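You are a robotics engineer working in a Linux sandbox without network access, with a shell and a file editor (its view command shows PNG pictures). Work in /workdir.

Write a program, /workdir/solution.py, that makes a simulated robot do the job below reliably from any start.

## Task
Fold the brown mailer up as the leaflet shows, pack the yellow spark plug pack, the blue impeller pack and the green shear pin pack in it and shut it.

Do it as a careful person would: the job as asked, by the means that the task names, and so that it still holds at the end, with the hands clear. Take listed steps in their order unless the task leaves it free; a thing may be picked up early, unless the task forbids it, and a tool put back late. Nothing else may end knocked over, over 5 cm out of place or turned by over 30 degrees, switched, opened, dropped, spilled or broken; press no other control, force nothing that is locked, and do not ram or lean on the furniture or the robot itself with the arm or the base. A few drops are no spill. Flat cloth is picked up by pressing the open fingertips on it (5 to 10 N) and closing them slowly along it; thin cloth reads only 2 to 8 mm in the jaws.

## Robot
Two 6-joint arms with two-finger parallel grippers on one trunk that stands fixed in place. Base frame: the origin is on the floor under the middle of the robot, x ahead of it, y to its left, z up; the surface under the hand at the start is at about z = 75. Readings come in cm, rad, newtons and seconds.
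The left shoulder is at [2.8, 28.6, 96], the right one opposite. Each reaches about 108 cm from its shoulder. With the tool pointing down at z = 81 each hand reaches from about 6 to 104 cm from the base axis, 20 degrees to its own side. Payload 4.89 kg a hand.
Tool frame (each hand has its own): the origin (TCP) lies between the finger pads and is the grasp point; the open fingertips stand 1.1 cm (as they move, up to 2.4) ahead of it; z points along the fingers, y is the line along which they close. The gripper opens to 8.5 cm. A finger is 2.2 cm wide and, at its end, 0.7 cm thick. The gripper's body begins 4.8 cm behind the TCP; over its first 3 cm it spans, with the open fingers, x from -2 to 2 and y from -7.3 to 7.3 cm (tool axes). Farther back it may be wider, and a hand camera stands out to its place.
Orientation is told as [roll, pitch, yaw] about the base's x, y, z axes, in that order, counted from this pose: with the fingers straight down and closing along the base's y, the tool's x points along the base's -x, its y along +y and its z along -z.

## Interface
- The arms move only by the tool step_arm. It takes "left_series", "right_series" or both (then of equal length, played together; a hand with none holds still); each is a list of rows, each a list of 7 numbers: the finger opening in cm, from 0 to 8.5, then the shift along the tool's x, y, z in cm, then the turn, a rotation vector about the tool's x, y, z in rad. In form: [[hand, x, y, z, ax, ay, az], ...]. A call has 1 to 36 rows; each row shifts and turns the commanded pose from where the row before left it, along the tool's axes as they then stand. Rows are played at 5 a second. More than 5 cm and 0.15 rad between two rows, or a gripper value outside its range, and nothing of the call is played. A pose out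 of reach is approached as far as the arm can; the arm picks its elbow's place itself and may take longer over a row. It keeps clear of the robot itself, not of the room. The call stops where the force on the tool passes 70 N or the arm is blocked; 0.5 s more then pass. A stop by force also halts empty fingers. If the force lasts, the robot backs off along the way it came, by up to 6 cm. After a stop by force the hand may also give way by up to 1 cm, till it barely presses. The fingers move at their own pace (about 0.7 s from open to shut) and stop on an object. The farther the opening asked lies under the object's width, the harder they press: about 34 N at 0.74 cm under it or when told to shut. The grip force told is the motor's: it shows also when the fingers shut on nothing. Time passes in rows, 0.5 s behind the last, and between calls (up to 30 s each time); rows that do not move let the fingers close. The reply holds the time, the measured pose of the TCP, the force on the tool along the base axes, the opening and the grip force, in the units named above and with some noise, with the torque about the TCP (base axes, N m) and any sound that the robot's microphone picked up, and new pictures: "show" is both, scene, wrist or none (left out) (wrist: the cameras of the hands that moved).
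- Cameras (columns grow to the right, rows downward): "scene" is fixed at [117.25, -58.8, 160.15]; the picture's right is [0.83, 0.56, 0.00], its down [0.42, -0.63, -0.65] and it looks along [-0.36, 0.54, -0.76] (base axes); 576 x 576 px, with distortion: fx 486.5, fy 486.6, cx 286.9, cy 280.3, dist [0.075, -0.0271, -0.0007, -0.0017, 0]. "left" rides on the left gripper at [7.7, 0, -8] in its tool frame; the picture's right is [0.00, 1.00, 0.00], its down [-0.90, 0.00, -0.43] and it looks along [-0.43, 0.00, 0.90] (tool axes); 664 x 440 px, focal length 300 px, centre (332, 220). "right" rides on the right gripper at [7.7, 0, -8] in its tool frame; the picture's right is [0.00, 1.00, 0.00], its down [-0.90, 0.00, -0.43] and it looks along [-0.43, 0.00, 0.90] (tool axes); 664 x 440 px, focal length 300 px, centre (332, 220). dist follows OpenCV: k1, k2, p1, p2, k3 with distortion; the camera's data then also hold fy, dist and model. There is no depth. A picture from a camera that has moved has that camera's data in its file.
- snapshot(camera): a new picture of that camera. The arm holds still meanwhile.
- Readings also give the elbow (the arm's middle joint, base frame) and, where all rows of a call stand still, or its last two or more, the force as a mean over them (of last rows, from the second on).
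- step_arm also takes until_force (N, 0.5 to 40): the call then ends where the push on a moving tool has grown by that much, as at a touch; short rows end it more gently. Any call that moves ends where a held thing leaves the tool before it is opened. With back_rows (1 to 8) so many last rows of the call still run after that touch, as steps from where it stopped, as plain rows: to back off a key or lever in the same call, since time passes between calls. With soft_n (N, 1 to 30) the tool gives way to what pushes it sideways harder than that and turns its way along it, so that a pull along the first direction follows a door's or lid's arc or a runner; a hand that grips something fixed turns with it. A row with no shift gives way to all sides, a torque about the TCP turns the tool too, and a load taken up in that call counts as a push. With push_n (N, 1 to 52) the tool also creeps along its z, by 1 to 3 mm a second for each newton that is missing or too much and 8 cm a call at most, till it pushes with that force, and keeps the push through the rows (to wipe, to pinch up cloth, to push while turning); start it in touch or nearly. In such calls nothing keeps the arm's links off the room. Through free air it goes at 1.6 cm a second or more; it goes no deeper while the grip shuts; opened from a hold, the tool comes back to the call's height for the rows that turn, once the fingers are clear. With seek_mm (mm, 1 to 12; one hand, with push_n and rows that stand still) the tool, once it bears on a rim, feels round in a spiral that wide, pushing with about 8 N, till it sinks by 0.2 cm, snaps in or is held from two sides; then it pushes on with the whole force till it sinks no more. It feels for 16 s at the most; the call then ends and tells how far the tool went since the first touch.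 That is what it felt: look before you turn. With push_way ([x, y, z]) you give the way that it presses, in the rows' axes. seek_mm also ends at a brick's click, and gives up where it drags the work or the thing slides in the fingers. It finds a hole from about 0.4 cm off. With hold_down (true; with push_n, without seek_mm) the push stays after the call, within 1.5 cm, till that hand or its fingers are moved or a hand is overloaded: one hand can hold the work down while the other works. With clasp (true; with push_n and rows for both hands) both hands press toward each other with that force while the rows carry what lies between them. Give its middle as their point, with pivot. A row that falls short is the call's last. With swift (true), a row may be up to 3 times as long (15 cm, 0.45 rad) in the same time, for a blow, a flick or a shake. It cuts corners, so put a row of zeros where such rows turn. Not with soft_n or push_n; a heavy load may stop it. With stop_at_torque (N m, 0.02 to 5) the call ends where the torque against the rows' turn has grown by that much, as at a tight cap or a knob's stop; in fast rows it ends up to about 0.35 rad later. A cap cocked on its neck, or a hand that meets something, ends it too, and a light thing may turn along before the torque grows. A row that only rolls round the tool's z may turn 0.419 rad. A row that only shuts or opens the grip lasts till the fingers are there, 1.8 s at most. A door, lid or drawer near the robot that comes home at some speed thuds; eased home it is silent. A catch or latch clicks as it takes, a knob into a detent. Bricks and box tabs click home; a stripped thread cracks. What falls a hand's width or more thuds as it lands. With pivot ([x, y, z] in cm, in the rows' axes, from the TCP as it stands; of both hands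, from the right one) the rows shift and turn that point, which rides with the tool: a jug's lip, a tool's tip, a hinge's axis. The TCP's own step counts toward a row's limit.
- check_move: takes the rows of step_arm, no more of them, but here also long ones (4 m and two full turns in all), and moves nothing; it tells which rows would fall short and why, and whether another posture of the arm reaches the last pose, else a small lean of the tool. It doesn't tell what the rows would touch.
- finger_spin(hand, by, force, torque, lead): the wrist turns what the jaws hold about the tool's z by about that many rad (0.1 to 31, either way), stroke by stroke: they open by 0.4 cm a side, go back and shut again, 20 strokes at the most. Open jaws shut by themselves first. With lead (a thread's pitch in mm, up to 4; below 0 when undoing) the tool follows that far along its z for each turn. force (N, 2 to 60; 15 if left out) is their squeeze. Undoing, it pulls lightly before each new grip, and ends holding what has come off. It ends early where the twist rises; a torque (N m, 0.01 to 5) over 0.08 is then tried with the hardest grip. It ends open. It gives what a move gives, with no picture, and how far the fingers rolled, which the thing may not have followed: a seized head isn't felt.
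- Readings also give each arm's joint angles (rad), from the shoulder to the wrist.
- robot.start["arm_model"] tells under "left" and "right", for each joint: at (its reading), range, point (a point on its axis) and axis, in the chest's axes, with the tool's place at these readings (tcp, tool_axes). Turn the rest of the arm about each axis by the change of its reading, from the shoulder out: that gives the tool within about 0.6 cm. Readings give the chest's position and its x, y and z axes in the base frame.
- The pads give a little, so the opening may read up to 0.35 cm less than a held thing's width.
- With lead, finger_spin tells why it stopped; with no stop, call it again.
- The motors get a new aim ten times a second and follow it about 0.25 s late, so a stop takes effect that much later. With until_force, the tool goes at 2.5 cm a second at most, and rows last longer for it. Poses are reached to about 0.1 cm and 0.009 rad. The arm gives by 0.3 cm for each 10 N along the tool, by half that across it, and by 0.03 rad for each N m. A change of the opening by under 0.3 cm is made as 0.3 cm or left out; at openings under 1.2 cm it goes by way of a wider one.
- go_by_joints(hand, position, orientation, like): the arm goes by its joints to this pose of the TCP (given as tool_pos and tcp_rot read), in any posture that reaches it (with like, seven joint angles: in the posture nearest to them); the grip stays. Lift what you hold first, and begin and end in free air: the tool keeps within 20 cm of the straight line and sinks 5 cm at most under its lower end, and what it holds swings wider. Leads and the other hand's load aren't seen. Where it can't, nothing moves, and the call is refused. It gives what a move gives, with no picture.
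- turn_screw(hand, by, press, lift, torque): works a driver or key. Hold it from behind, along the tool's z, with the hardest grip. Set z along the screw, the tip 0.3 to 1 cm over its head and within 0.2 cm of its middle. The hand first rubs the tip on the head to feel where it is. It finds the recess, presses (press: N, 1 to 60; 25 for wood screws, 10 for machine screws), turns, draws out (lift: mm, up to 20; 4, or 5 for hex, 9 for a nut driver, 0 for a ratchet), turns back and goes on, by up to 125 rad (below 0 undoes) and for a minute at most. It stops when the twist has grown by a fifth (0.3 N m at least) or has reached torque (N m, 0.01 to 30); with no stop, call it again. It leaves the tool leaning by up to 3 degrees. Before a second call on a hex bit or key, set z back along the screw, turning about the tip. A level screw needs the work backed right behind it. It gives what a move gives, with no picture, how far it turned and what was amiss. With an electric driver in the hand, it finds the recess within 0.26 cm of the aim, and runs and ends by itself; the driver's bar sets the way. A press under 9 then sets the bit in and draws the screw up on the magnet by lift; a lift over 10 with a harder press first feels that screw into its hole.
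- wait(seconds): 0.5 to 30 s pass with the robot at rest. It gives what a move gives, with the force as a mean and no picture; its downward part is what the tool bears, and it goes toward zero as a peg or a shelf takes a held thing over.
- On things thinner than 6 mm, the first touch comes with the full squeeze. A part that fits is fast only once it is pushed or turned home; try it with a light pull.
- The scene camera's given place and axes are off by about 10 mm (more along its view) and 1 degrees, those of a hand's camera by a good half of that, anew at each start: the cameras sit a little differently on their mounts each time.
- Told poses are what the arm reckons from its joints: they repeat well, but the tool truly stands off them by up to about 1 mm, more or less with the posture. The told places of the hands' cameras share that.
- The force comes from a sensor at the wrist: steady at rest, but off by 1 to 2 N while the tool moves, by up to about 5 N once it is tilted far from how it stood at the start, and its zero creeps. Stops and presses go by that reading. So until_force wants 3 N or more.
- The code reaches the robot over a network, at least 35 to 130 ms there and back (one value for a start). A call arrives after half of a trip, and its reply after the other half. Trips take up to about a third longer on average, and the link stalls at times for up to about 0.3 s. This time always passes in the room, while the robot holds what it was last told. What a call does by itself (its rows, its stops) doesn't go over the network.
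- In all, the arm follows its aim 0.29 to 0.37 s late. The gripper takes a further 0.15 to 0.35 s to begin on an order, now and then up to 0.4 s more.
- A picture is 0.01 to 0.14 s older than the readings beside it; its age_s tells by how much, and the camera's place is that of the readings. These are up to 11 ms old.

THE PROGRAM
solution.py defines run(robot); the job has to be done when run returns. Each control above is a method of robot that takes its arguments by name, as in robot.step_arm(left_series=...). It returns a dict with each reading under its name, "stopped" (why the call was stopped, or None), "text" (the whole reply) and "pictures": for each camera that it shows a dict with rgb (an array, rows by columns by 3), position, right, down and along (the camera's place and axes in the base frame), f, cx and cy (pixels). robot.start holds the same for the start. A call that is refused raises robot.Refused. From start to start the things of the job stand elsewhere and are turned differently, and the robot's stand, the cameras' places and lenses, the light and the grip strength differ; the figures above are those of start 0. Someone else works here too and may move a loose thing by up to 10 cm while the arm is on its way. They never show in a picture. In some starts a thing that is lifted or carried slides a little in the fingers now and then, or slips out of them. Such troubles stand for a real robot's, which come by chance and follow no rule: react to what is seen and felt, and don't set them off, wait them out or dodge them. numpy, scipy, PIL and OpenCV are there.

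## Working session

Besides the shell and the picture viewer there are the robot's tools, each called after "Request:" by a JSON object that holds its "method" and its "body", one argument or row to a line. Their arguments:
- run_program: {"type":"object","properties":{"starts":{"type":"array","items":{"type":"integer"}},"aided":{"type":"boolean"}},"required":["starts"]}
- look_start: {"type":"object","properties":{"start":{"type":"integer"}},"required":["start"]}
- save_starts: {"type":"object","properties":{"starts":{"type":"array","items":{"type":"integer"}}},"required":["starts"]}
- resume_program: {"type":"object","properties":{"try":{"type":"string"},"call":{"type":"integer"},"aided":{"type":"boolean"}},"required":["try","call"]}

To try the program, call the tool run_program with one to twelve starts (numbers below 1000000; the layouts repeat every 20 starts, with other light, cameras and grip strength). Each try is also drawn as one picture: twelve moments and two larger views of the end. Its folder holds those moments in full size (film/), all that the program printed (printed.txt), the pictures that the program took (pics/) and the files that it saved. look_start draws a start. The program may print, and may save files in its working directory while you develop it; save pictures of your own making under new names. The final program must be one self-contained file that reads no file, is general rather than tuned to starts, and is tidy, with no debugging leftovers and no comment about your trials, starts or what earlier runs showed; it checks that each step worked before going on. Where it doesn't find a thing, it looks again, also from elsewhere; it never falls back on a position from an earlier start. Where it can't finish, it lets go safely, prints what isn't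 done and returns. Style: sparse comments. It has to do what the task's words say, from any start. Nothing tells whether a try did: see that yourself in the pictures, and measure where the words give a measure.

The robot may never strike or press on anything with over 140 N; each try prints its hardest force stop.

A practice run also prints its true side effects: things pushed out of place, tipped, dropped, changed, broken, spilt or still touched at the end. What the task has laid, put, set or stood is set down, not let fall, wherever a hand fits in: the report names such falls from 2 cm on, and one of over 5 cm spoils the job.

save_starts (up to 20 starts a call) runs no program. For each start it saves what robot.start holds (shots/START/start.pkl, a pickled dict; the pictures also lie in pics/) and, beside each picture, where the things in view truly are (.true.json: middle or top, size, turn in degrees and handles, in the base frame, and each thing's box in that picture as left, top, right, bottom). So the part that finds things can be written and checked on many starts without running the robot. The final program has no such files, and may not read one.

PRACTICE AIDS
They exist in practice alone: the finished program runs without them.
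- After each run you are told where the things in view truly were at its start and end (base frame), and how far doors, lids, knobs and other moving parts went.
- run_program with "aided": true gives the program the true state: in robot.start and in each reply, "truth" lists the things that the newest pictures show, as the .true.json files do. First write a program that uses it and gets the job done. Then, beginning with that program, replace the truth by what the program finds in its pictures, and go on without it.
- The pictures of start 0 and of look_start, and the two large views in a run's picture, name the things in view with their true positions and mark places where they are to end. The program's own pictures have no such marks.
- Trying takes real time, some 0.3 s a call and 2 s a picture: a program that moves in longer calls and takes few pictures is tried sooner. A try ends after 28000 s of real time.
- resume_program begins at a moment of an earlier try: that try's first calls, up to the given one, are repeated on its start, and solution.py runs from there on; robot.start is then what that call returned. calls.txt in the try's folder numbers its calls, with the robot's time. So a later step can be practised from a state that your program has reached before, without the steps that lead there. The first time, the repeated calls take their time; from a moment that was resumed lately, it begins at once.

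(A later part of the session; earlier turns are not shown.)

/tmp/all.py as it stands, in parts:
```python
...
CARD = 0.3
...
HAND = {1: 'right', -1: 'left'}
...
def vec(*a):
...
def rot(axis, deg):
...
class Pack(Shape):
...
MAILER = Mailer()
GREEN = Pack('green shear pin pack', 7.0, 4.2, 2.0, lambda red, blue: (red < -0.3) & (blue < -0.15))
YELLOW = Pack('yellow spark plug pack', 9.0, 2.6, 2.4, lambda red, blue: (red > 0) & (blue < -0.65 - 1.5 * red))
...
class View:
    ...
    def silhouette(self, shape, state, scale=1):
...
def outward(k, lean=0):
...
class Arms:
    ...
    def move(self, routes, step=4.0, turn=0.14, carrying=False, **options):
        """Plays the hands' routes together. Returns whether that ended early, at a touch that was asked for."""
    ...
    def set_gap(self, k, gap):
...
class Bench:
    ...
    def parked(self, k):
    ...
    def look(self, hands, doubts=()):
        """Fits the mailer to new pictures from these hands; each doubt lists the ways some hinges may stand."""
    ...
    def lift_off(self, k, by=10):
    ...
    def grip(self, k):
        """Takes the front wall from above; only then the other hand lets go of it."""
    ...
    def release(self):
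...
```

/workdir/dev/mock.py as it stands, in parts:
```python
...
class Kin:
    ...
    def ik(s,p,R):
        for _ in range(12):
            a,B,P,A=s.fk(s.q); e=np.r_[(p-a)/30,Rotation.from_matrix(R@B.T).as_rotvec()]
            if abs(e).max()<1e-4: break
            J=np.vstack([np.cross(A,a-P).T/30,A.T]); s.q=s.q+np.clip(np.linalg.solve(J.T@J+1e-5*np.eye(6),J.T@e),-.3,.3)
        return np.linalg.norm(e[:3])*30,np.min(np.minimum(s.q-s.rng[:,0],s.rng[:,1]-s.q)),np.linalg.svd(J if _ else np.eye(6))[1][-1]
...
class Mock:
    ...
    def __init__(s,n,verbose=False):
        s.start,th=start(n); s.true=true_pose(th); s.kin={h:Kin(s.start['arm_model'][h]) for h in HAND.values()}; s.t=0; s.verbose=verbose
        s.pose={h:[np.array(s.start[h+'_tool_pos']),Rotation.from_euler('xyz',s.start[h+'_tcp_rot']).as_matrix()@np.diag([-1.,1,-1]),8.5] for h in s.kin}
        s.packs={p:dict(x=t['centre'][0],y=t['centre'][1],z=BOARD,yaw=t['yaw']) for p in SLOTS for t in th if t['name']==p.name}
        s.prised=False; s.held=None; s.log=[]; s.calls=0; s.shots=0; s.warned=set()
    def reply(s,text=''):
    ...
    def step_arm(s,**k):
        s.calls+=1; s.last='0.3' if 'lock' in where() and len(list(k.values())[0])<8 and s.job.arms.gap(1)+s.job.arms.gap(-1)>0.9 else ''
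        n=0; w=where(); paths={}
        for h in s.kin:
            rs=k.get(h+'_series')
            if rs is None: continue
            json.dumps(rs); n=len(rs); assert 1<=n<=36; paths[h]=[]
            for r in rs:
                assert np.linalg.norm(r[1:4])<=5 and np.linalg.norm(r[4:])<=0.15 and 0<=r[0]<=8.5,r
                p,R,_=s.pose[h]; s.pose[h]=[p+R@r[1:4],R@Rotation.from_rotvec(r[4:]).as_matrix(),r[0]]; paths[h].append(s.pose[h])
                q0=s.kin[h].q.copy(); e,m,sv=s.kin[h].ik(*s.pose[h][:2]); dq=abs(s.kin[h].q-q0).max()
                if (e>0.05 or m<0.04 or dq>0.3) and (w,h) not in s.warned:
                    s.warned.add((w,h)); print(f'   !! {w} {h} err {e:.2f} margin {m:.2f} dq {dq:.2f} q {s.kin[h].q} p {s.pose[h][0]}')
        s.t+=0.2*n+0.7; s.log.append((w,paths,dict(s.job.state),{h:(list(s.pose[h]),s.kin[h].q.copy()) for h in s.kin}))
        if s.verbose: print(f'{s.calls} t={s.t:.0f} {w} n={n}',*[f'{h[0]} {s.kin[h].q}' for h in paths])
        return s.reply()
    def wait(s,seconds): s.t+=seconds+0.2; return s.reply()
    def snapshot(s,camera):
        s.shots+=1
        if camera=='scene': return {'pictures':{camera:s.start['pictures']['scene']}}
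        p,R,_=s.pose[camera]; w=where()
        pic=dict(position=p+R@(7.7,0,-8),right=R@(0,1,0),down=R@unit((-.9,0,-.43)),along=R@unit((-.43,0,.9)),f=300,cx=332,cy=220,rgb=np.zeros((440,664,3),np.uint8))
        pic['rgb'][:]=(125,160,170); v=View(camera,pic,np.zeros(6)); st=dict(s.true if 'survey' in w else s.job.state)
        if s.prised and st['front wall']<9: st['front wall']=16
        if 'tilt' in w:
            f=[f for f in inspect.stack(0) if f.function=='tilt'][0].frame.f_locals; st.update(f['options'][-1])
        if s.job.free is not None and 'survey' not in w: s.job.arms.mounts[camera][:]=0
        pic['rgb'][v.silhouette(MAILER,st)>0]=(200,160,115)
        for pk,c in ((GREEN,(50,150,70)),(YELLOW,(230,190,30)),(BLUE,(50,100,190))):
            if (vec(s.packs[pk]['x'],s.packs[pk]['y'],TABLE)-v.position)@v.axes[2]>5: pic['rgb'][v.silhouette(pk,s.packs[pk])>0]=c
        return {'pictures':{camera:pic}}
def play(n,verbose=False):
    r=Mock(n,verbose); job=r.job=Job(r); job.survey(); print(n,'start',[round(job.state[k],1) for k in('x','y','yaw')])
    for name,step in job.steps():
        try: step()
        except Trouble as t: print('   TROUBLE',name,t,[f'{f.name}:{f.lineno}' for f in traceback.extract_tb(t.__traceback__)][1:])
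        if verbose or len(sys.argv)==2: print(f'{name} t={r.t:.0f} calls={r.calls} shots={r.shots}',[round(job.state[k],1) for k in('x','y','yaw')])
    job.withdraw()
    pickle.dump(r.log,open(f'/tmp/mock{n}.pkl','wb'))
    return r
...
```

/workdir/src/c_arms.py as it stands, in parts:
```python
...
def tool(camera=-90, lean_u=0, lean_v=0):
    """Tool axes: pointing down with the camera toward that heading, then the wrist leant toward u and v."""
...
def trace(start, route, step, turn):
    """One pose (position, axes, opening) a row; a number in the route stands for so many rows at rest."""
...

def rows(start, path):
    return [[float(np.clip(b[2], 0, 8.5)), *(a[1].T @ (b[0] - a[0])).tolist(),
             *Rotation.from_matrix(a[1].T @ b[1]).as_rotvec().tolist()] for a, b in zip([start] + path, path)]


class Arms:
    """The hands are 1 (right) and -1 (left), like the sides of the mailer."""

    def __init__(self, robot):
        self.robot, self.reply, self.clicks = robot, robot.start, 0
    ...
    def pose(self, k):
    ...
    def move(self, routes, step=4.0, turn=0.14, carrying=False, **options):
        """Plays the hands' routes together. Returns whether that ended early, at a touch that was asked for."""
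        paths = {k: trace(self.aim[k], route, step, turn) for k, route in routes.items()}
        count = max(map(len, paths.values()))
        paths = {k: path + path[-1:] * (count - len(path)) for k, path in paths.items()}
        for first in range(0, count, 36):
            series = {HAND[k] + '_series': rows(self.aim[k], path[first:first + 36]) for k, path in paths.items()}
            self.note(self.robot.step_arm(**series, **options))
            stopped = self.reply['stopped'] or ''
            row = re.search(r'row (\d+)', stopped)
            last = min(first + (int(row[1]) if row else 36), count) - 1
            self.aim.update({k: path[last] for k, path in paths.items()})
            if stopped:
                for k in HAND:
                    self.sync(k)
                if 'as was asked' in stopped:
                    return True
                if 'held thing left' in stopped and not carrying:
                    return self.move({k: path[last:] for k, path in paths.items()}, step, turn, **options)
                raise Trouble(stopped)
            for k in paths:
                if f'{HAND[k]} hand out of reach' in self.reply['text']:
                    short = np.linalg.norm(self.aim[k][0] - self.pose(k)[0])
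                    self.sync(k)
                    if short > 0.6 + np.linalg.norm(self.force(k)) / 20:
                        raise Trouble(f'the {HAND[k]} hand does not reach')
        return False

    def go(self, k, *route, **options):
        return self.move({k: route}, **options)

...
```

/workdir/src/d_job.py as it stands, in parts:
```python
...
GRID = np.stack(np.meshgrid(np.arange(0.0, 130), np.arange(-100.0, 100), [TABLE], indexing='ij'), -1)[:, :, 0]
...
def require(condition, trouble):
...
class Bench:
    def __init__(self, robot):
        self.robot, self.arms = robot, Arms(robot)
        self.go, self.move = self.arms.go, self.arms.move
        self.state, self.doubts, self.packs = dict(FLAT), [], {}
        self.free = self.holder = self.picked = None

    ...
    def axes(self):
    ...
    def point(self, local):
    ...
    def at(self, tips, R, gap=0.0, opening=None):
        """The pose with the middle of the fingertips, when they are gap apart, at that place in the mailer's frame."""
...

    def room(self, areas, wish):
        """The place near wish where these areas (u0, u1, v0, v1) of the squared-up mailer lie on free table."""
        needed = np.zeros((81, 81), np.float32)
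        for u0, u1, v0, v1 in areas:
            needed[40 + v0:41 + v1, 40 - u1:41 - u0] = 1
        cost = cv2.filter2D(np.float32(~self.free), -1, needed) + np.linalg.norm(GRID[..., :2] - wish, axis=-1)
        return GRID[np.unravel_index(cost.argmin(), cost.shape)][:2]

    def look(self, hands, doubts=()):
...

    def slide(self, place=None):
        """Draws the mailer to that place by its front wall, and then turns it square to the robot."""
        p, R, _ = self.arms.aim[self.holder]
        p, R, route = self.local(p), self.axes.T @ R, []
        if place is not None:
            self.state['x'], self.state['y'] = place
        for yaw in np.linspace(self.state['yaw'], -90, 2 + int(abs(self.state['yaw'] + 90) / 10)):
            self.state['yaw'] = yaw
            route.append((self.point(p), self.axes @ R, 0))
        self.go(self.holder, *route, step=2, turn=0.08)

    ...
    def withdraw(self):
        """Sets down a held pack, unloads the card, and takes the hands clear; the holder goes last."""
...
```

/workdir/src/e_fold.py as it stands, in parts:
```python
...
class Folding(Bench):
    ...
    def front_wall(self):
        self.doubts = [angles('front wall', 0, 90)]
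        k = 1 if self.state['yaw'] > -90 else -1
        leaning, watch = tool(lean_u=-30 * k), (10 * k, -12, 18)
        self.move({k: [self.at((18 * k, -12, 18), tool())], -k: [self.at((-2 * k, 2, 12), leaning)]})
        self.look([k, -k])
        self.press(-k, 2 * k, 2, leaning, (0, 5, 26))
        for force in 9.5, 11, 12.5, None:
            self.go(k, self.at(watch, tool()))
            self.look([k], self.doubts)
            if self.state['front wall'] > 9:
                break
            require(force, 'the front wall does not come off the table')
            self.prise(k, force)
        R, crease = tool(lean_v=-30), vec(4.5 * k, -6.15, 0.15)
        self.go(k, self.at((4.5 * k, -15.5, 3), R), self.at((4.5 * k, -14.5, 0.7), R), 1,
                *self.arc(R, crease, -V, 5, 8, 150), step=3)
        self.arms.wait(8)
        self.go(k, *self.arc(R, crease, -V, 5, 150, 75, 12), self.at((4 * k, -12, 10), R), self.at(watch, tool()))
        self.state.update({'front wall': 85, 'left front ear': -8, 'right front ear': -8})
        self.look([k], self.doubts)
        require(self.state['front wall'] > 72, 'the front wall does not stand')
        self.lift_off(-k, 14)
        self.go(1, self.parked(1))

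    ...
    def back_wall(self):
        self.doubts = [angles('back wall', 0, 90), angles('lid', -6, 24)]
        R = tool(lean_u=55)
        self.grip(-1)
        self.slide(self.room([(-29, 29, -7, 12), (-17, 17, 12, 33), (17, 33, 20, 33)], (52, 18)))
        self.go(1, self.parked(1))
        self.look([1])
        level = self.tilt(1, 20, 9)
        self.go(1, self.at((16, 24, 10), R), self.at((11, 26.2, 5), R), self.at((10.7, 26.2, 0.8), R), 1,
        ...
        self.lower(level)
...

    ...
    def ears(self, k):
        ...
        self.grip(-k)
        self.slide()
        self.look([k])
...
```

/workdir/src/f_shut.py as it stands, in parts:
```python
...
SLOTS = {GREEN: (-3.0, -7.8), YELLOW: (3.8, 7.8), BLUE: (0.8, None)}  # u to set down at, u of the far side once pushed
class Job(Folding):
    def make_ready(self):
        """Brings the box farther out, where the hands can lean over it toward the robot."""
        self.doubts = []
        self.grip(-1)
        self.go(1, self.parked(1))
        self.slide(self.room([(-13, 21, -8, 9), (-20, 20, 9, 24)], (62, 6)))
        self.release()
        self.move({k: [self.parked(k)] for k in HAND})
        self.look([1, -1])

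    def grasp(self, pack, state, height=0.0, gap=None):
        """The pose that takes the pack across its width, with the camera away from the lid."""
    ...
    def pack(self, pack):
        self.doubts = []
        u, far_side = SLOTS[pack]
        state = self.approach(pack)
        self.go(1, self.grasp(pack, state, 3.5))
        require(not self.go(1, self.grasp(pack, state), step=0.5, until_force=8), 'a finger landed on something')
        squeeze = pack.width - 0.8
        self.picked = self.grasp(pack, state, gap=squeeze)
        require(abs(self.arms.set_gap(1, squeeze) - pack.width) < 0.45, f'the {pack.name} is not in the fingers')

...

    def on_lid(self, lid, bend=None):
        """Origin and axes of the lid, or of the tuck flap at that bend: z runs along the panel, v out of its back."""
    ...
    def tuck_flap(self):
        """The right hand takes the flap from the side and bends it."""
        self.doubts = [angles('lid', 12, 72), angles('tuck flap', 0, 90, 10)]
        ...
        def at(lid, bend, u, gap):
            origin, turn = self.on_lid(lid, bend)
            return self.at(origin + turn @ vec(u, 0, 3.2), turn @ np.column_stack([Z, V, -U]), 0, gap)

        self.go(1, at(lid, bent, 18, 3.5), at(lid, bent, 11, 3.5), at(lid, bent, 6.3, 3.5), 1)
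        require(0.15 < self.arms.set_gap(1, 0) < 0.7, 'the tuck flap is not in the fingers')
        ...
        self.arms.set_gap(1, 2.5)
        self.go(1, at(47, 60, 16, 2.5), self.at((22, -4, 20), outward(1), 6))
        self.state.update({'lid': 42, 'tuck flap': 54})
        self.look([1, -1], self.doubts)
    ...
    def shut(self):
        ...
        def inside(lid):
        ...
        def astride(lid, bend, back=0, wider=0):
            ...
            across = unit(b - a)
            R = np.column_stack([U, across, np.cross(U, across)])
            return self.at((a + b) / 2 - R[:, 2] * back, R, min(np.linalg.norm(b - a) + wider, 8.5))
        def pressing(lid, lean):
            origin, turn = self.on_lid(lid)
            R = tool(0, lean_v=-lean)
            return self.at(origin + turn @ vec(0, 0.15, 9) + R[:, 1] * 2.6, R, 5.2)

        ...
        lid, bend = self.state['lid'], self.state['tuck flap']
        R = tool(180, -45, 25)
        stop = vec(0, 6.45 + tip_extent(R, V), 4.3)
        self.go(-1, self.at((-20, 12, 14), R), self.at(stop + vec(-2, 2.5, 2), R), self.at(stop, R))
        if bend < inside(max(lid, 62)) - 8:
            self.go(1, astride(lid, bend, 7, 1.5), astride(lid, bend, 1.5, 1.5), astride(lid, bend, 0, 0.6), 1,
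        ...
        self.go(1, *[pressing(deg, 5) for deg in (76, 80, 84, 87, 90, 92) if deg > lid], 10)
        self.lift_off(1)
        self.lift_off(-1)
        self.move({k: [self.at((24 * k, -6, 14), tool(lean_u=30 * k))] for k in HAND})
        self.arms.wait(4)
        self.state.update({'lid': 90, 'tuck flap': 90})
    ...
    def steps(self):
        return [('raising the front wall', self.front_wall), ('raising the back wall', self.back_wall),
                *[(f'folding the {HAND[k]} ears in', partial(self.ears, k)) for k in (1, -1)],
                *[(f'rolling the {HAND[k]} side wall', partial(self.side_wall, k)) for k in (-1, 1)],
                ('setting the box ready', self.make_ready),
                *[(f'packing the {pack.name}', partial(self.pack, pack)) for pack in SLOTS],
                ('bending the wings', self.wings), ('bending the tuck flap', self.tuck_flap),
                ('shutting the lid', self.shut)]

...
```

```bash
cd /workdir && ls runs/044_start3/pics | head; python3 - <<'E'
import re
p='dev/mock.py'; s=open(p).read()
s=s.replace("s.q=s.q+np.clip(np.linalg.solve(J.T@J+1e-5*np.eye(6),J.T@e),-.3,.3)","s.q=np.clip(s.q+np.clip(np.linalg.solve(J.T@J+1e-4*np.eye(6),J.T@e),-.3,.3),s.rng[:,0],s.rng[:,1])")
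s=s.replace("if (e>0.05 or m<0.04 or dq>0.3) and (w,h) not in s.warned:\n                    s.warned.add((w,h));","if (e>0.05 or m<0.04 or dq>0.42) and (w.split(':')[0],h) not in s.warned:\n                    s.warned.add((w.split(':')[0],h));")
s=s.replace("    def wait(s,seconds)","""    def check_move(s,**k):
        import copy
        for h in s.kin:
            kin=copy.deepcopy(s.kin[h]); a=s.pose[h]
            for r in k.get(h+'_series') or []:
                b=(a[0]+a[1]@r[1:4],a[1]@Rotation.from_rotvec(r[4:]).as_matrix(),0)
                for c in trace(a,[b],4,.14):
                    e,m,_=kin.ik(*c[:2])
                    if e>.05 or m<.2: return {'text':h+' hand would fall short'}
                a=b
        return {'text':'fine'}
    def wait(s,seconds)""")
s=s.replace("[round(job.state[k],1) for k in('x','y','yaw')]","np.array([job.state[k] for k in('x','y','yaw')])")
s=s.replace("if verbose or len(sys.argv)==2:","if verbose or len(sys.argv)==2 or name.endswith(('ready','back wall')):")
s=s.replace("    job.withdraw()\n","    job.withdraw()\n").replace("        try: step()\n","        if 'pack' in name: r.packs.update({p:dict(st,x=job.point((u,.35,0))[0],y=job.point((u,.35,0))[1]) for p,u in ((GREEN,-5.7),(YELLOW,6.5)) for st in [r.packs[p]] if st['z']==CARD})\n        try: step()\n")
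open(p,'w').write(s)

p='src/c_arms.py'; s=open(p).read()
s=s.replace('''def rows(start, path):
    return [[float(np.clip(b[2], 0, 8.5)), *(a[1].T @ (b[0] - a[0])).tolist(),
             *Rotation.from_matrix(a[1].T @ b[1]).as_rotvec().tolist()] for a, b in zip([start] + path, path)]
''','''def rows(start, path):
    return [[float(np.clip(b[2], 0, 8.5)), *(a[1].T @ (b[0] - a[0])).tolist(),
             *Rotation.from_matrix(a[1].T @ b[1]).as_rotvec().tolist()] for a, b in zip([start] + path, path)]


def padded(paths):
    count = max(map(len, paths.values()))
    return {k: path + path[-1:] * (count - len(path)) for k, path in paths.items()}, count
''')
s=s.replace('''        paths = {k: trace(self.aim[k], route, step, turn) for k, route in routes.items()}
        count = max(map(len, paths.values()))
        paths = {k: path + path[-1:] * (count - len(path)) for k, path in paths.items()}
''','''        paths, count = padded({k: trace(self.aim[k], route, step, turn) for k, route in routes.items()})
''')
s=s.replace('''    def go(self, k,''','''    def reaches(self, routes):
        series = {HAND[k] + '_series': rows(self.aim[k], path) for k, path in padded(routes)[0].items()}
        return 'fall short' not in self.robot.check_move(**series)['text']

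    def go(self, k,''')
open(p,'w').write(s)

p='src/d_job.py'; s=open(p).read()
s=s.replace('''    def room(self, areas, wish):
        """The place near wish where these areas (u0, u1, v0, v1) of the squared-up mailer lie on free table."""
        needed = np.zeros((81, 81), np.float32)
        for u0, u1, v0, v1 in areas:
            needed[40 + v0:41 + v1, 40 - u1:41 - u0] = 1
        cost = cv2.filter2D(np.float32(~self.free), -1, needed) + np.linalg.norm(GRID[..., :2] - wish, axis=-1)
        return GRID[np.unravel_index(cost.argmin(), cost.shape)][:2]
''','''    def room(self, areas, x, y, yaw):
        """The pose near this one in which these areas (u0, u1, v0, v1) of the mailer's frame lie on free table."""
        local = (GRID[:101, :101] - GRID[50, 50]) @ rot(Z, yaw)
        u, v = local[..., 0], local[..., 1]
        needed = np.any([(u >= u0) & (u <= u1) & (v >= v0) & (v <= v1) for u0, u1, v0, v1 in areas], 0)
        cost = cv2.filter2D(np.float32(~self.free), -1, np.float32(needed))
        cost += 0.4 * (GRID[..., 0] - x) ** 2 + abs(GRID[..., 1] - y)
        return (*GRID[np.unravel_index(cost.argmin(), cost.shape)][:2], yaw)
''')
s=s.replace('''    def slide(self, place=None):
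        """Draws the mailer to that place by its front wall, and then turns it square to the robot."""
        p, R, _ = self.arms.aim[self.holder]
        p, R, route = self.local(p), self.axes.T @ R, []
        if place is not None:
            self.state['x'], self.state['y'] = place
        for yaw in np.linspace(self.state['yaw'], -90, 2 + int(abs(self.state['yaw'] + 90) / 10)):
''','''    def slide(self, x, y, last):
        """Draws the mailer to that place by its front wall, and then turns it to that yaw."""
        p, R, _ = self.arms.aim[self.holder]
        p, R, route = self.local(p), self.axes.T @ R, []
        self.state.update(x=x, y=y)
        for yaw in np.linspace(self.state['yaw'], last, 2 + int(abs(self.state['yaw'] - last) / 10)):
''')
s=s.replace("self.free = self.holder = self.picked = None","self.free = self.place = self.holder = self.picked = None")
open(p,'w').write(s)

p='src/e_fold.py'; s=open(p).read()
s=s.replace("        self.slide(self.room([(-29, 29, -7, 12), (-17, 17, 12, 33), (17, 33, 20, 33)], (52, 18)))\n","        self.place = self.room([(-29, 29, -7, 12), (-17, 17, 12, 33), (17, 33, 20, 33)], 52, 18, -90)\n        self.slide(*self.place)\n")
s=s.replace("self.slide()","self.slide(*self.place)")
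s=s.replace('''        k = 1 if self.state['yaw'] > -90 else -1
        leaning, watch = tool(lean_u=-30 * k), (10 * k, -12, 18)
''','''        R, side = tool(lean_v=-30), 1 if self.state['yaw'] > -100 else -1
        workers = [k for k in (side, -side) if self.arms.reaches({
            k: [self.at((4.5 * k, v, z), R) for v, z in ((-12, 10), (-15.5, 3), (-14.5, 0.7), (-3, 3))],
            -k: [self.at((2 * k, 2, z), tool(lean_u=-30 * k)) for z in (12, 1)]})]
        require(workers, 'the front wall is out of reach')
        k = workers[0]
        leaning, watch = tool(lean_u=-30 * k), (10 * k, -12, 18)
''')
s=s.replace("        R, crease = tool(lean_v=-30), vec(4.5 * k, -6.15, 0.15)\n","        crease = vec(4.5 * k, -6.15, 0.15)\n")
open(p,'w').write(s)

p='src/f_shut.py'; s=open(p).read()
s=s.replace("self.slide(self.room([(-13, 21, -8, 9), (-20, 20, 9, 24)], (62, 6)))","self.slide(*self.room([(-13, 17, -8, 9), (-20, 20, 9, 24)], 60, 8, -72))")
open(p,'w').write(s)
E
(python3 dev/mock.py 1 2 3 4 5 6 7 8 9 10 > /tmp/m1.txt 2>&1 &  python3 dev/mock.py 11 12 13 14 15 16 17 18 19 > /tmp/m2.txt 2>&1; wait); cat /tmp/m1.txt /tmp/m2.txt | sed -E 's/ t=[0-9]+ calls=[0-9]+ shots=[0-9]+//; s/raising the back wall/fold/; s/setting the box ready/shut/' | tr '\n' ' ' | sed -E 's/ ([0-9]+ start|!!|TROUBLE)/\n\1/g' | cut -c1-170
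```

```text
048_right.json
048_right.png
048_scene.json
048_scene.png
061_right.json
061_right.png
064_right.json
064_right.png
080_right.json
080_right.png
1 start [  53.21    9.49 -121.45] fold [ 52.01  18.03 -89.99] shut [ 60.02   8.01 -72.  ]
2 start [ 46.3   17.69 -73.72] fold [ 52.01  18.03 -89.99] shut [ 60.02   8.01 -72.  ]   
TROUBLE packing the yellow spark plug pack the yellow spark plug pack does not lie still ['pack:939', 'approach:927']   
TROUBLE packing the blue impeller pack the blue impeller pack is not in the fingers ['pack:944', 'require:461']
3 start [ 52.92  18.66 -89.41] fold [ 52.01  18.03 -89.99] shut [ 60.02   8.01 -72.  ]
4 start [  47.21   10.45 -116.82] fold [ 52.01  18.03 -89.99] shut [ 60.02   8.01 -72.  ]
5 start [ 53.8    8.42 -66.5 ] fold [ 52.01  18.03 -89.99] shut [ 60.02   8.01 -72.01]
6 start [ 57.81  31.93 -63.94] fold [ 52.01  33.03 -89.99] shut [ 62.02  17.01 -72.  ]   
!! shut:1057 right err 15.61 margin 0.00 dq 0.77 q [ 0.61  1.67  0.03  0.4   1.47 -1.29] p [62.56 17.15 97.37]
7 start [ 47.68  26.07 -92.29] fold [ 52.01  22.04 -89.99] shut [ 60.02   8.01 -72.01]   
TROUBLE packing the yellow spark plug pack the yellow spark plug pack does not lie still ['pack:939', 'approach:927']
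8 start [  52.8    30.86 -103.33] fold [ 52.01  22.03 -89.99] shut [ 60.02  10.01 -72.01]   
TROUBLE packing the blue impeller pack the blue impeller pack is not in the fingers ['pack:944', 'require:461']
9 start [ 45.91  22.88 -76.66] fold [ 52.01  20.03 -89.99] shut [ 60.02   8.01 -71.99]
10 start [ 51.58  18.55 -93.45] fold [ 52.01  18.03 -89.99] shut [ 60.02   8.01 -72.  ]
11 start [  50.58   16.42 -108.05] fold [ 52.01  18.03 -89.99] shut [ 60.02   8.01 -72.  ]
12 start [ 51.54  23.37 -43.75] fold [ 52.01  21.03 -89.98] shut [ 60.02   8.01 -72.01]
13 start [ 52.82  14.64 -62.67] fold [ 53.01  18.03 -89.99] shut [ 60.02   8.01 -72.01]
14 start [ 53.42  14.72 -68.83] fold [ 52.01  18.03 -89.99] shut [ 60.02   8.01 -72.  ]   
TROUBLE packing the blue impeller pack the blue impeller pack is not in the fingers ['pack:944', 'require:461']
15 start [  51.5     4.58 -126.9 ] fold [ 52.01  18.03 -90.  ] shut [ 60.02   8.01 -72.01]
16 start [ 53.31  10.   -65.24] fold [ 52.01  18.03 -89.99] shut [ 60.02   8.01 -72.  ]
17 start [ 54.19   6.98 -53.11] fold [ 52.01  18.03 -90.  ] shut [ 60.02   8.01 -72.  ]   
TROUBLE packing the yellow spark plug pack the yellow spark plug pack does not lie still ['pack:939', 'approach:927']
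18 start [  47.99   20.01 -105.14] fold [ 52.01  18.03 -89.99] shut [ 60.02   8.01 -72.  ]   
TROUBLE packing the yellow spark plug pack the yellow spark plug pack does not lie still ['pack:939', 'approach:927']
19 start [ 46.5   17.92 -51.49] fold [ 52.01  18.03 -90.  ] shut [ 60.02   8.01 -72.01] 
```

```bash
cd /workdir && python3 - <<'E'
p='src/f_shut.py'; s=open(p).read()
a=s.index("    def make_ready(self):"); b=s.index("    def grasp(self")
s=s[:a]+s[b:]
s=s.replace('''    def on_lid(self''','''    def make_ready(self):
        """Brings the box farther out, where the hands can lean over it toward the robot."""
        self.doubts = []
        self.go(1, self.parked(1))
        self.grip(-1)
        self.slide(*self.room([(-13, 13, -8, 9), (-20, 20, 9, 22)], 62, 16, -106))
        self.release()
        self.move({k: [self.parked(k)] for k in HAND})
        self.look([1, -1])

    def on_lid(self''')
s=s.replace('''                ('setting the box ready', self.make_ready),
                *[(f'packing the {pack.name}', partial(self.pack, pack)) for pack in SLOTS],
''','''                *[(f'packing the {pack.name}', partial(self.pack, pack)) for pack in SLOTS],
                ('setting the box ready', self.make_ready),
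''')
s=s.replace('"""The right hand takes the flap','"""The left hand takes the flap')
s=s.replace("turn @ vec(u, 0, 3.2), turn @ np.column_stack([Z, V, -U]), 0, gap)","turn @ vec(-u, 0, 3.2), turn @ np.column_stack([Z, -V, U]), 0, gap)")
a=s.index("        self.go(1, at(lid, bent, 18"); b=s.index("        self.state.update({'lid': 42, 'tuck flap': 54})")
s=s[:a]+s[a:b].replace("go(1,","go(-1,").replace("set_gap(1,","set_gap(-1,").replace("self.at((22, -4, 20), outward(1), 6)","self.at((-22, -4, 20), outward(-1), 6)")+s[b:]
s=s.replace("R = np.column_stack([U, across, np.cross(U, across)])","R = np.column_stack([-U, -across, np.cross(U, across)])")
s=s.replace("R = tool(0, lean_v=-lean)","R = tool(180, lean_v=-lean)").replace("vec(0, 0.15, 9) + R[:, 1] * 2.6","vec(0, 0.15, 9) - R[:, 1] * 2.6")
s=s.replace("R = tool(180, -45, 25)","R = tool(0, 45, 25)")
s=s.replace("self.go(-1, self.at((-20, 12, 14), R), self.at(stop + vec(-2, 2.5, 2), R), self.at(stop, R))","self.go(+1, self.at((20, 12, 14), R), self.at(stop + vec(2, 2.5, 2), R), self.at(stop, R))")
a=s.index("        if bend < inside(max"); b=s.index("        self.lift_off(1)\n")
s=s[:a]+s[a:b].replace("go(1,","go(-1,")+s[b:]
s=s.replace("        self.lift_off(1)\n        self.lift_off(-1)\n","        self.lift_off(-1)\n        self.lift_off(1)\n").replace("go(+1","go(1")
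s=s.replace('''        u, far_side = SLOTS[pack]
''','''        u, far_side = SLOTS[pack]
        if self.holder:
            self.release()
            self.move({k: [self.parked(k)] for k in HAND})
            self.look([1, -1])
''')
open(p,'w').write(s)
p='dev/mock.py'; s=open(p).read()
s=s.replace("        pic['rgb'][v.silhouette(MAILER,st)>0]","        pic['rgb'][v.silhouette(s.board,s.bs)>0]=(170,170,110)\n        pic['rgb'][v.silhouette(MAILER,st)>0]")
s=s.replace("        s.prised=False;","        b=[t for t in th if 'board' in t['name'] or 'tray' in t['name']]; s.board=Pack('b',15,26,.9,None); s.bs=dict(x=b[0]['centre'][0],y=b[0]['centre'][1],z=0,yaw=b[0]['yaw']) if b else dict(x=84,y=14,z=0,yaw=90)\n        s.prised=False;")
open(p,'w').write(s)
E
cat > dev/mk_all.sh <<'E'
cd /workdir; (python3 dev/mock.py 1 2 3 4 5 6 7 8 9 10 > /tmp/m1.txt 2>&1 &  python3 dev/mock.py 11 12 13 14 15 16 17 18 19 > /tmp/m2.txt 2>&1; wait); cat /tmp/m1.txt /tmp/m2.txt | sed -E 's/ t=[0-9]+ calls=[0-9]+ shots=[0-9]+//; s/raising the back wall/fold/; s/setting the box ready/shut/' | tr '\n' ' ' | sed -E 's/ ([0-9]+ start|!!|TROUBLE)/\n\1/g; s/\.[0-9]+//g' | cut -c1-170
E
sh dev/mk_all.sh
```

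```text
1 start [  53    9 -121] fold [ 52  18 -89]   
!! pack:933>approach:906 right err 28 margin 0 dq 0 q [0 1 0 1 1 0] p [ 51  38 100]   
TROUBLE packing the green shear pin pack the green shear pin pack is not in sight ['pack:933', 'approach:905', 'require:461']   
TROUBLE packing the yellow spark plug pack the yellow spark plug pack is not in sight ['pack:933', 'approach:905', 'require:461']   
TROUBLE packing the blue impeller pack the blue impeller pack is not in sight ['pack:933', 'approach:905', 'require:461']   
!! make_ready:973 right err 3 margin 0 dq 0 q [0 1 0 1 1 0] p [51 38 99] shut [  62   15 -105]
2 start [ 46   17 -73] fold [ 52  20 -89]   
!! pack:933>approach:906 right err 4 margin 0 dq 0 q [0 1 0 1 1 0] p [ 50  37 101]   
TROUBLE packing the green shear pin pack the green shear pin pack is not in sight ['pack:933', 'approach:905', 'require:461']   
TROUBLE packing the yellow spark plug pack the yellow spark plug pack does not lie still ['pack:933', 'approach:917']   
TROUBLE packing the blue impeller pack the blue impeller pack is not in sight ['pack:933', 'approach:905', 'require:461']   
!! make_ready:973 right err 65 margin 0 dq 0 q [ 0  1  0 -1 -1  3] p [51 40 99] shut [  62   15 -106.  ]   
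!! wings:990 right err 7 margin 0 dq 0 q [ 0  0  0 -1 -1  3] p [51 -7 97]   
!! tuck_flap:1033>look:556 right err 8 margin 0 dq 0 q [ 0  0  0  -1 -1  2] p [52  -4 97]   
!! shut:1059 right err 7 margin 0 dq 0 q [ 0  0  0 -1 -1  2] p [54 -4 96]   
!! withdraw:658 right err 0 margin 0 dq 0 q [ 0  0  1 -0 -1  3] p [49 -7 92]
3 start [ 52  18 -89] fold [ 52  18 -89]   
!! pack:933>approach:906 right err 29 margin 0 dq 0 q [0 1 0 1  1 0] p [ 51  38 100]   
TROUBLE packing the green shear pin pack the green shear pin pack is not in sight ['pack:933', 'approach:905', 'require:461']   
TROUBLE packing the yellow spark plug pack the yellow spark plug pack is not in sight ['pack:933', 'approach:905', 'require:461']   
TROUBLE packing the blue impeller pack the blue impeller pack is not in sight ['pack:933', 'approach:905', 'require:461']   
!! make_ready:973 right err 2 margin 0 dq 0 q [0 1 0 1 1 0] p [51 38 99] shut [  62   15 -106.  ]
4 start [  47   10 -116] fold [ 52  18 -89]   
!! pack:933>approach:906 right err 29 margin 0 dq 0 q [0 1 0 1  1 0] p [ 51  38 100]   
TROUBLE packing the green shear pin pack the green shear pin pack is not in sight ['pack:933', 'approach:905', 'require:461']   
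TROUBLE packing the yellow spark plug pack the yellow spark plug pack is not in sight ['pack:933', 'approach:905', 'require:461']   
TROUBLE packing the blue impeller pack the blue impeller pack is not in sight ['pack:933', 'approach:905', 'require:461']   
!! make_ready:973 right err 4 margin 0 dq 0 q [0 1 0 1 1 0] p [51 38 99] shut [  62   15 -105]
5 start [ 53    8 -66 ] fold [ 52  18 -89]   
!! pack:933>approach:906 right err 23 margin 0 dq 0 q [0 1 0 1  1 0] p [ 51  38 100]   
TROUBLE packing the green shear pin pack the green shear pin pack is not in sight ['pack:933', 'approach:905', 'require:461']   
TROUBLE packing the yellow spark plug pack the yellow spark plug pack does not lie still ['pack:933', 'approach:917']   
TROUBLE packing the blue impeller pack the blue impeller pack is not in sight ['pack:933', 'approach:905', 'require:461']   
!! make_ready:973 right err 2 margin 0 dq 0 q [0 1 0 1 1 0] p [51 38 99] shut [  62   15 -105]
6 start [ 57  31 -63] fold [ 52  38 -89]   
!! pack:933>approach:906 right err 0 margin 0 dq 0 q [0 1 0 1 1 0] p [48 38 99]   
TROUBLE packing the green shear pin pack the green shear pin pack is not in sight ['pack:933', 'approach:905', 'require:461']   
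TROUBLE packing the yellow spark plug pack the yellow spark plug pack is not in sight ['pack:933', 'approach:905', 'require:461']   
TROUBLE packing the blue impeller pack the blue impeller pack is not in sight ['pack:933', 'approach:905', 'require:461']   
!! make_ready:973 right err 73 margin 0 dq 0 q [ 1  1  0 -1 -1  3] p [51 58 99] shut [  62   28 -106.  ]   
!! wings:990 right err 16 margin 0 dq 0 q [ 0  1  0 -1 -1  3] p [51  5 97]   
!! tuck_flap:1033>look:556 right err 21 margin 0 dq 0 q [ 0  1  0  -1 -1  2] p [52   8 97]   
!! shut:1059 right err 18 margin 0 dq 0 q [ 0  1  0 -1 -1  2] p [54  8 96]   
!! withdraw:658 right err 0 margin 0 dq 0 q [ 0  0  1 -0 -1   3] p [49  5  92]
7 start [ 47  26 -92] fold [ 52  30 -89]   
!! pack:933>approach:906 right err 1 margin 0 dq 0 q [0 1 0 1 1 0] p [ 49  36 103]   
TROUBLE packing the green shear pin pack the green shear pin pack is not in sight ['pack:933', 'approach:905', 'require:461']   
TROUBLE packing the yellow spark plug pack the yellow spark plug pack is not in sight ['pack:933', 'approach:905', 'require:461']   
TROUBLE packing the blue impeller pack the blue impeller pack is not in sight ['pack:933', 'approach:905', 'require:461']   
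!! make_ready:973 right err 69 margin 0 dq 0 q [ 1.    1  0 -1 -1  3] p [51 50 99] shut [  62   15 -106.  ]   
!! wings:990 right err 7 margin 0 dq 0 q [ 0  0  0 -1 -1  3] p [51 -7 97]   
!! tuck_flap:1033>look:556 right err 8 margin 0 dq 0 q [ 0  0  0  -1 -1  2] p [52 -4 97]   
!! shut:1059 right err 7 margin 0 dq 0 q [ 0  0  0 -1 -1  2] p [54 -4 96]   
!! withdraw:658 right err 0 margin 0 dq 0 q [ 0  0  1 -0 -1  3] p [49 -7 92]
8 start [  52    30 -103] fold [ 52  29 -89]   
!! pack:933>approach:906 right err 6 margin 0 dq 0 q [0 1 0 1 1 0] p [ 49  35 103]   
TROUBLE packing the green shear pin pack the green shear pin pack is not in sight ['pack:933', 'approach:905', 'require:461']   
TROUBLE packing the yellow spark plug pack the yellow spark plug pack does not lie still ['pack:933', 'approach:917']   
TROUBLE packing the blue impeller pack the blue impeller pack is not in sight ['pack:933', 'approach:905', 'require:461']   
!! make_ready:973 right err 69 margin 0 dq 0 q [ 1.    1  0 -1 -1  3] p [51 49 99] shut [  62   21 -106.  ]   
!! wings:990 right err 12 margin 0 dq 0 q [ 0  0  0 -1 -1  3] p [51 -1 97]   
!! tuck_flap:1033>look:556 right err 12 margin 0 dq 0 q [ 0  0   0 -1 -1  2 ] p [52   1 97]   
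!! shut:1059 right err 10 margin 0 dq 0 q [ 0  0  0 -1 -1  2] p [54  1 96]   
!! withdraw:658 right err 0 margin 0 dq 0 q [ 0  0  1 -0 -1  3] p [49 -1  92]
9 start [ 45  22 -76] fold [ 52  27 -89]   
!! pack:933>approach:906 right err 25 margin 0 dq 0 q [0 1 0 1 1 0] p [ 49  37 102]   
TROUBLE packing the green shear pin pack the green shear pin pack is not in sight ['pack:933', 'approach:905', 'require:461']   
TROUBLE packing the yellow spark plug pack the yellow spark plug pack is not in sight ['pack:933', 'approach:905', 'require:461']   
TROUBLE packing the blue impeller pack the blue impeller pack is not in sight ['pack:933', 'approach:905', 'require:461']   
!! make_ready:973 right err 68 margin 0 dq 0 q [ 1.    1  0 -1 -1 -2] p [51 47 99] shut [  62   15 -105]   
!! wings:990 right err 6 margin 0 dq 0 q [ 0  0  1 -1 -1 -2] p [51 -7 97]   
!! tuck_flap:1033>look:556 right err 10 margin 0 dq 0 q [ 0  0  0 -1 -1  -3] p [52  -4 97]   
!! shut:1059 right err 8 margin 0 dq 0 q [ 0  0   0 -1 -1 -3] p [54 -4 96]   
!! withdraw:660 right err 0 margin 0 dq 0 q [ 0   0  1 -1 -1 -2] p [49 -9 97]
10 start [ 51  18 -93] fold [ 52  18 -89]   
!! pack:933>approach:906 right err 29 margin 0 dq 0 q [0 1 0 1 1 0] p [ 51  38 100]   
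TROUBLE packing the green shear pin pack the green shear pin pack is not in sight ['pack:933', 'approach:905', 'require:461']   
TROUBLE packing the yellow spark plug pack the yellow spark plug pack does not lie still ['pack:933', 'approach:917']   
TROUBLE packing the blue impeller pack the blue impeller pack is not in sight ['pack:933', 'approach:905', 'require:461']   
!! make_ready:973 right err 5 margin 0 dq 0 q [0 1 0 0 1 0] p [51 38 99] shut [  62   15 -106.  ]
11 start [  50   16 -108] fold [ 52  18 -89]   
!! pack:933>approach:906 right err 29 margin 0 dq 0 q [0 1 0  1  1 0] p [ 51  38 100]   
TROUBLE packing the green shear pin pack the green shear pin pack is not in sight ['pack:933', 'approach:905', 'require:461']   
TROUBLE packing the yellow spark plug pack the yellow spark plug pack is not in sight ['pack:933', 'approach:905', 'require:461']   
TROUBLE packing the blue impeller pack the blue impeller pack is not in sight ['pack:933', 'approach:905', 'require:461']   
!! make_ready:973 right err 3 margin 0 dq 0 q [0 1 0 1 1 0] p [51 38 99] shut [  62   15 -106.  ]
12 start [ 51  23 -43] fold [ 52  28 -89]   
!! pack:933>approach:906 right err 35 margin 0 dq 0 q [0 1 0 1 1 0] p [ 49  38 102]   
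TROUBLE packing the green shear pin pack the green shear pin pack is not in sight ['pack:933', 'approach:905', 'require:461']   
TROUBLE packing the yellow spark plug pack the yellow spark plug pack is not in sight ['pack:933', 'approach:905', 'require:461']   
TROUBLE packing the blue impeller pack the blue impeller pack is not in sight ['pack:933', 'approach:905', 'require:461']   
!! make_ready:973 right err 68 margin 0 dq 0 q [ 0  1  0 -1 -1  3] p [51 48 99] shut [  62   15 -106.  ]   
!! wings:990 right err 7 margin 0 dq 0 q [ 0  0  0 -1 -1  3] p [51 -7 97]   
!! tuck_flap:1033>look:556 right err 8 margin 0 dq 0 q [ 0  0  0  -1 -1  2] p [52  -4 97]   
!! shut:1059 right err 7 margin 0 dq 0 q [ 0  0  0 -1 -1  2] p [54 -4 96]   
!! withdraw:658 right err 0 margin 0 dq 0 q [ 0  0  1 -0 -1  3] p [49 -7  92]
13 start [ 52  14 -62] fold [ 52.    22 -90.  ]   
!! pack:933>approach:906 right err 40 margin 0 dq 0 q [0 1 0 1 1 0] p [ 50   39 101]   
TROUBLE packing the green shear pin pack the green shear pin pack is not in sight ['pack:933', 'approach:905', 'require:461']   
TROUBLE packing the yellow spark plug pack the yellow spark plug pack does not lie still ['pack:933', 'approach:917']   
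TROUBLE packing the blue impeller pack the blue impeller pack is not in sight ['pack:933', 'approach:905', 'require:461']   
!! make_ready:973 right err 14 margin 0 dq 0 q [0 1  0 0 1 0] p [51 42 99] shut [  62   15 -105]
14 start [ 53  14 -68] fold [ 52  18 -89]   
!! pack:933>approach:906 right err 28 margin 0 dq 0 q [0 1 0 1 1 0] p [ 51  38 100]   
TROUBLE packing the green shear pin pack the green shear pin pack is not in sight ['pack:933', 'approach:905', 'require:461']   
TROUBLE packing the yellow spark plug pack the yellow spark plug pack does not lie still ['pack:933', 'approach:917']   
TROUBLE packing the blue impeller pack the blue impeller pack is not in sight ['pack:933', 'approach:905', 'require:461']   
!! make_ready:973 right err 28 margin 0 dq 0 q [0 1 0 1 1 0] p [51 38 99] shut [  62   15 -105]
15 start [  51     4 -126 ] fold [ 52  18 -90.  ]   
!! pack:933>approach:906 right err 29 margin 0 dq 0 q [0 1 0  1  1 0] p [ 51  38 100]   
TROUBLE packing the green shear pin pack the green shear pin pack is not in sight ['pack:933', 'approach:905', 'require:461']   
TROUBLE packing the yellow spark plug pack the yellow spark plug pack is not in sight ['pack:933', 'approach:905', 'require:461']   
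TROUBLE packing the blue impeller pack the blue impeller pack is not in sight ['pack:933', 'approach:905', 'require:461']   
!! make_ready:973 right err 18 margin 0 dq 0 q [0 1 0 1  1 0] p [51 38 99] shut [  62   15 -106.  ]
16 start [ 53  10.   -65] fold [ 52  18 -90.  ]   
!! pack:933>approach:906 right err 28 margin 0 dq 0 q [0 1 0 1 1 0] p [ 51  38 100]   
TROUBLE packing the green shear pin pack the green shear pin pack is not in sight ['pack:933', 'approach:905', 'require:461']   
TROUBLE packing the yellow spark plug pack the yellow spark plug pack does not lie still ['pack:933', 'approach:917']   
TROUBLE packing the blue impeller pack the blue impeller pack is not in sight ['pack:933', 'approach:905', 'require:461']   
!! make_ready:973 right err 5 margin 0 dq 0 q [0 1 0 1 1 0] p [51 38 99] shut [  62   15 -106.  ]
17 start [ 54   6 -53] fold [ 52  18 -89]   
!! pack:933>approach:906 right err 29 margin 0 dq 0 q [0 1 0 1  1 0] p [ 51  38 100]   
TROUBLE packing the green shear pin pack the green shear pin pack is not in sight ['pack:933', 'approach:905', 'require:461']   
TROUBLE packing the yellow spark plug pack the yellow spark plug pack is not in sight ['pack:933', 'approach:905', 'require:461']   
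TROUBLE packing the blue impeller pack the blue impeller pack is not in sight ['pack:933', 'approach:905', 'require:461']   
!! make_ready:973 right err 2 margin 0 dq 0 q [0 1 0 1 1 0] p [51 38 99] shut [  62   15 -105]
18 start [  47   20 -105] fold [ 52  25 -89]   
!! pack:933>approach:906 right err 31 margin 0 dq 0 q [0 1 0 1 1 0] p [ 50  38 101]   
TROUBLE packing the green shear pin pack the green shear pin pack is not in sight ['pack:933', 'approach:905', 'require:461']   
TROUBLE packing the yellow spark plug pack the yellow spark plug pack is not in sight ['pack:933', 'approach:905', 'require:461']   
TROUBLE packing the blue impeller pack the blue impeller pack is not in sight ['pack:933', 'approach:905', 'require:461']   
!! make_ready:973 right err 67 margin 0 dq 0 q [ 0  1  0 -1 -1  3] p [51 45 99] shut [  62   15 -105]   
!! wings:990 right err 7 margin 0 dq 0 q [ 0  0  0 -1 -1  3] p [51 -7 97]   
!! tuck_flap:1033>look:556 right err 8 margin 0 dq 0 q [ 0  0  0  -1 -1  2] p [52  -4 97]   
!! shut:1059 right err 7 margin 0 dq 0 q [ 0  0  0 -1 -1  2] p [54 -4 96]   
!! withdraw:658 right err 0 margin 0 dq 0 q [ 0  0  1 -0 -1  3] p [49  -7 92]
19 start [ 46   17 -51] fold [ 52  24 -89]   
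!! pack:933>approach:906 right err 21 margin 0 dq 0 q [0 1 0 1 1 0] p [ 50  37 101]   
TROUBLE packing the green shear pin pack the green shear pin pack is not in sight ['pack:933', 'approach:905', 'require:461']   
TROUBLE packing the yellow spark plug pack the yellow spark plug pack is not in sight ['pack:933', 'approach:905', 'require:461']   
TROUBLE packing the blue impeller pack the blue impeller pack is not in sight ['pack:933', 'approach:905', 'require:461']   
!! make_ready:973 right err 67 margin 0 dq 0 q [ 0  1  0 -1 -1  3] p [51 44 99] shut [  62   15 -105]   
!! wings:990 right err 7 margin 0 dq 0 q [ 0  0  0 -1 -1  3] p [51 -7 97]   
!! tuck_flap:1033>look:556 right err 8 margin 0 dq 0 q [ 0  0  0  -1 -1  2] p [52  -4 97]   
!! shut:1059 right err 7 margin 0 dq 0 q [ 0  0  0 -1 -1  2] p [54 -4 96]   
!! withdraw:658 right err 0 margin 0 dq 0 q [ 0  0  1 -0 -1  3] p [49  -7  92] 
```

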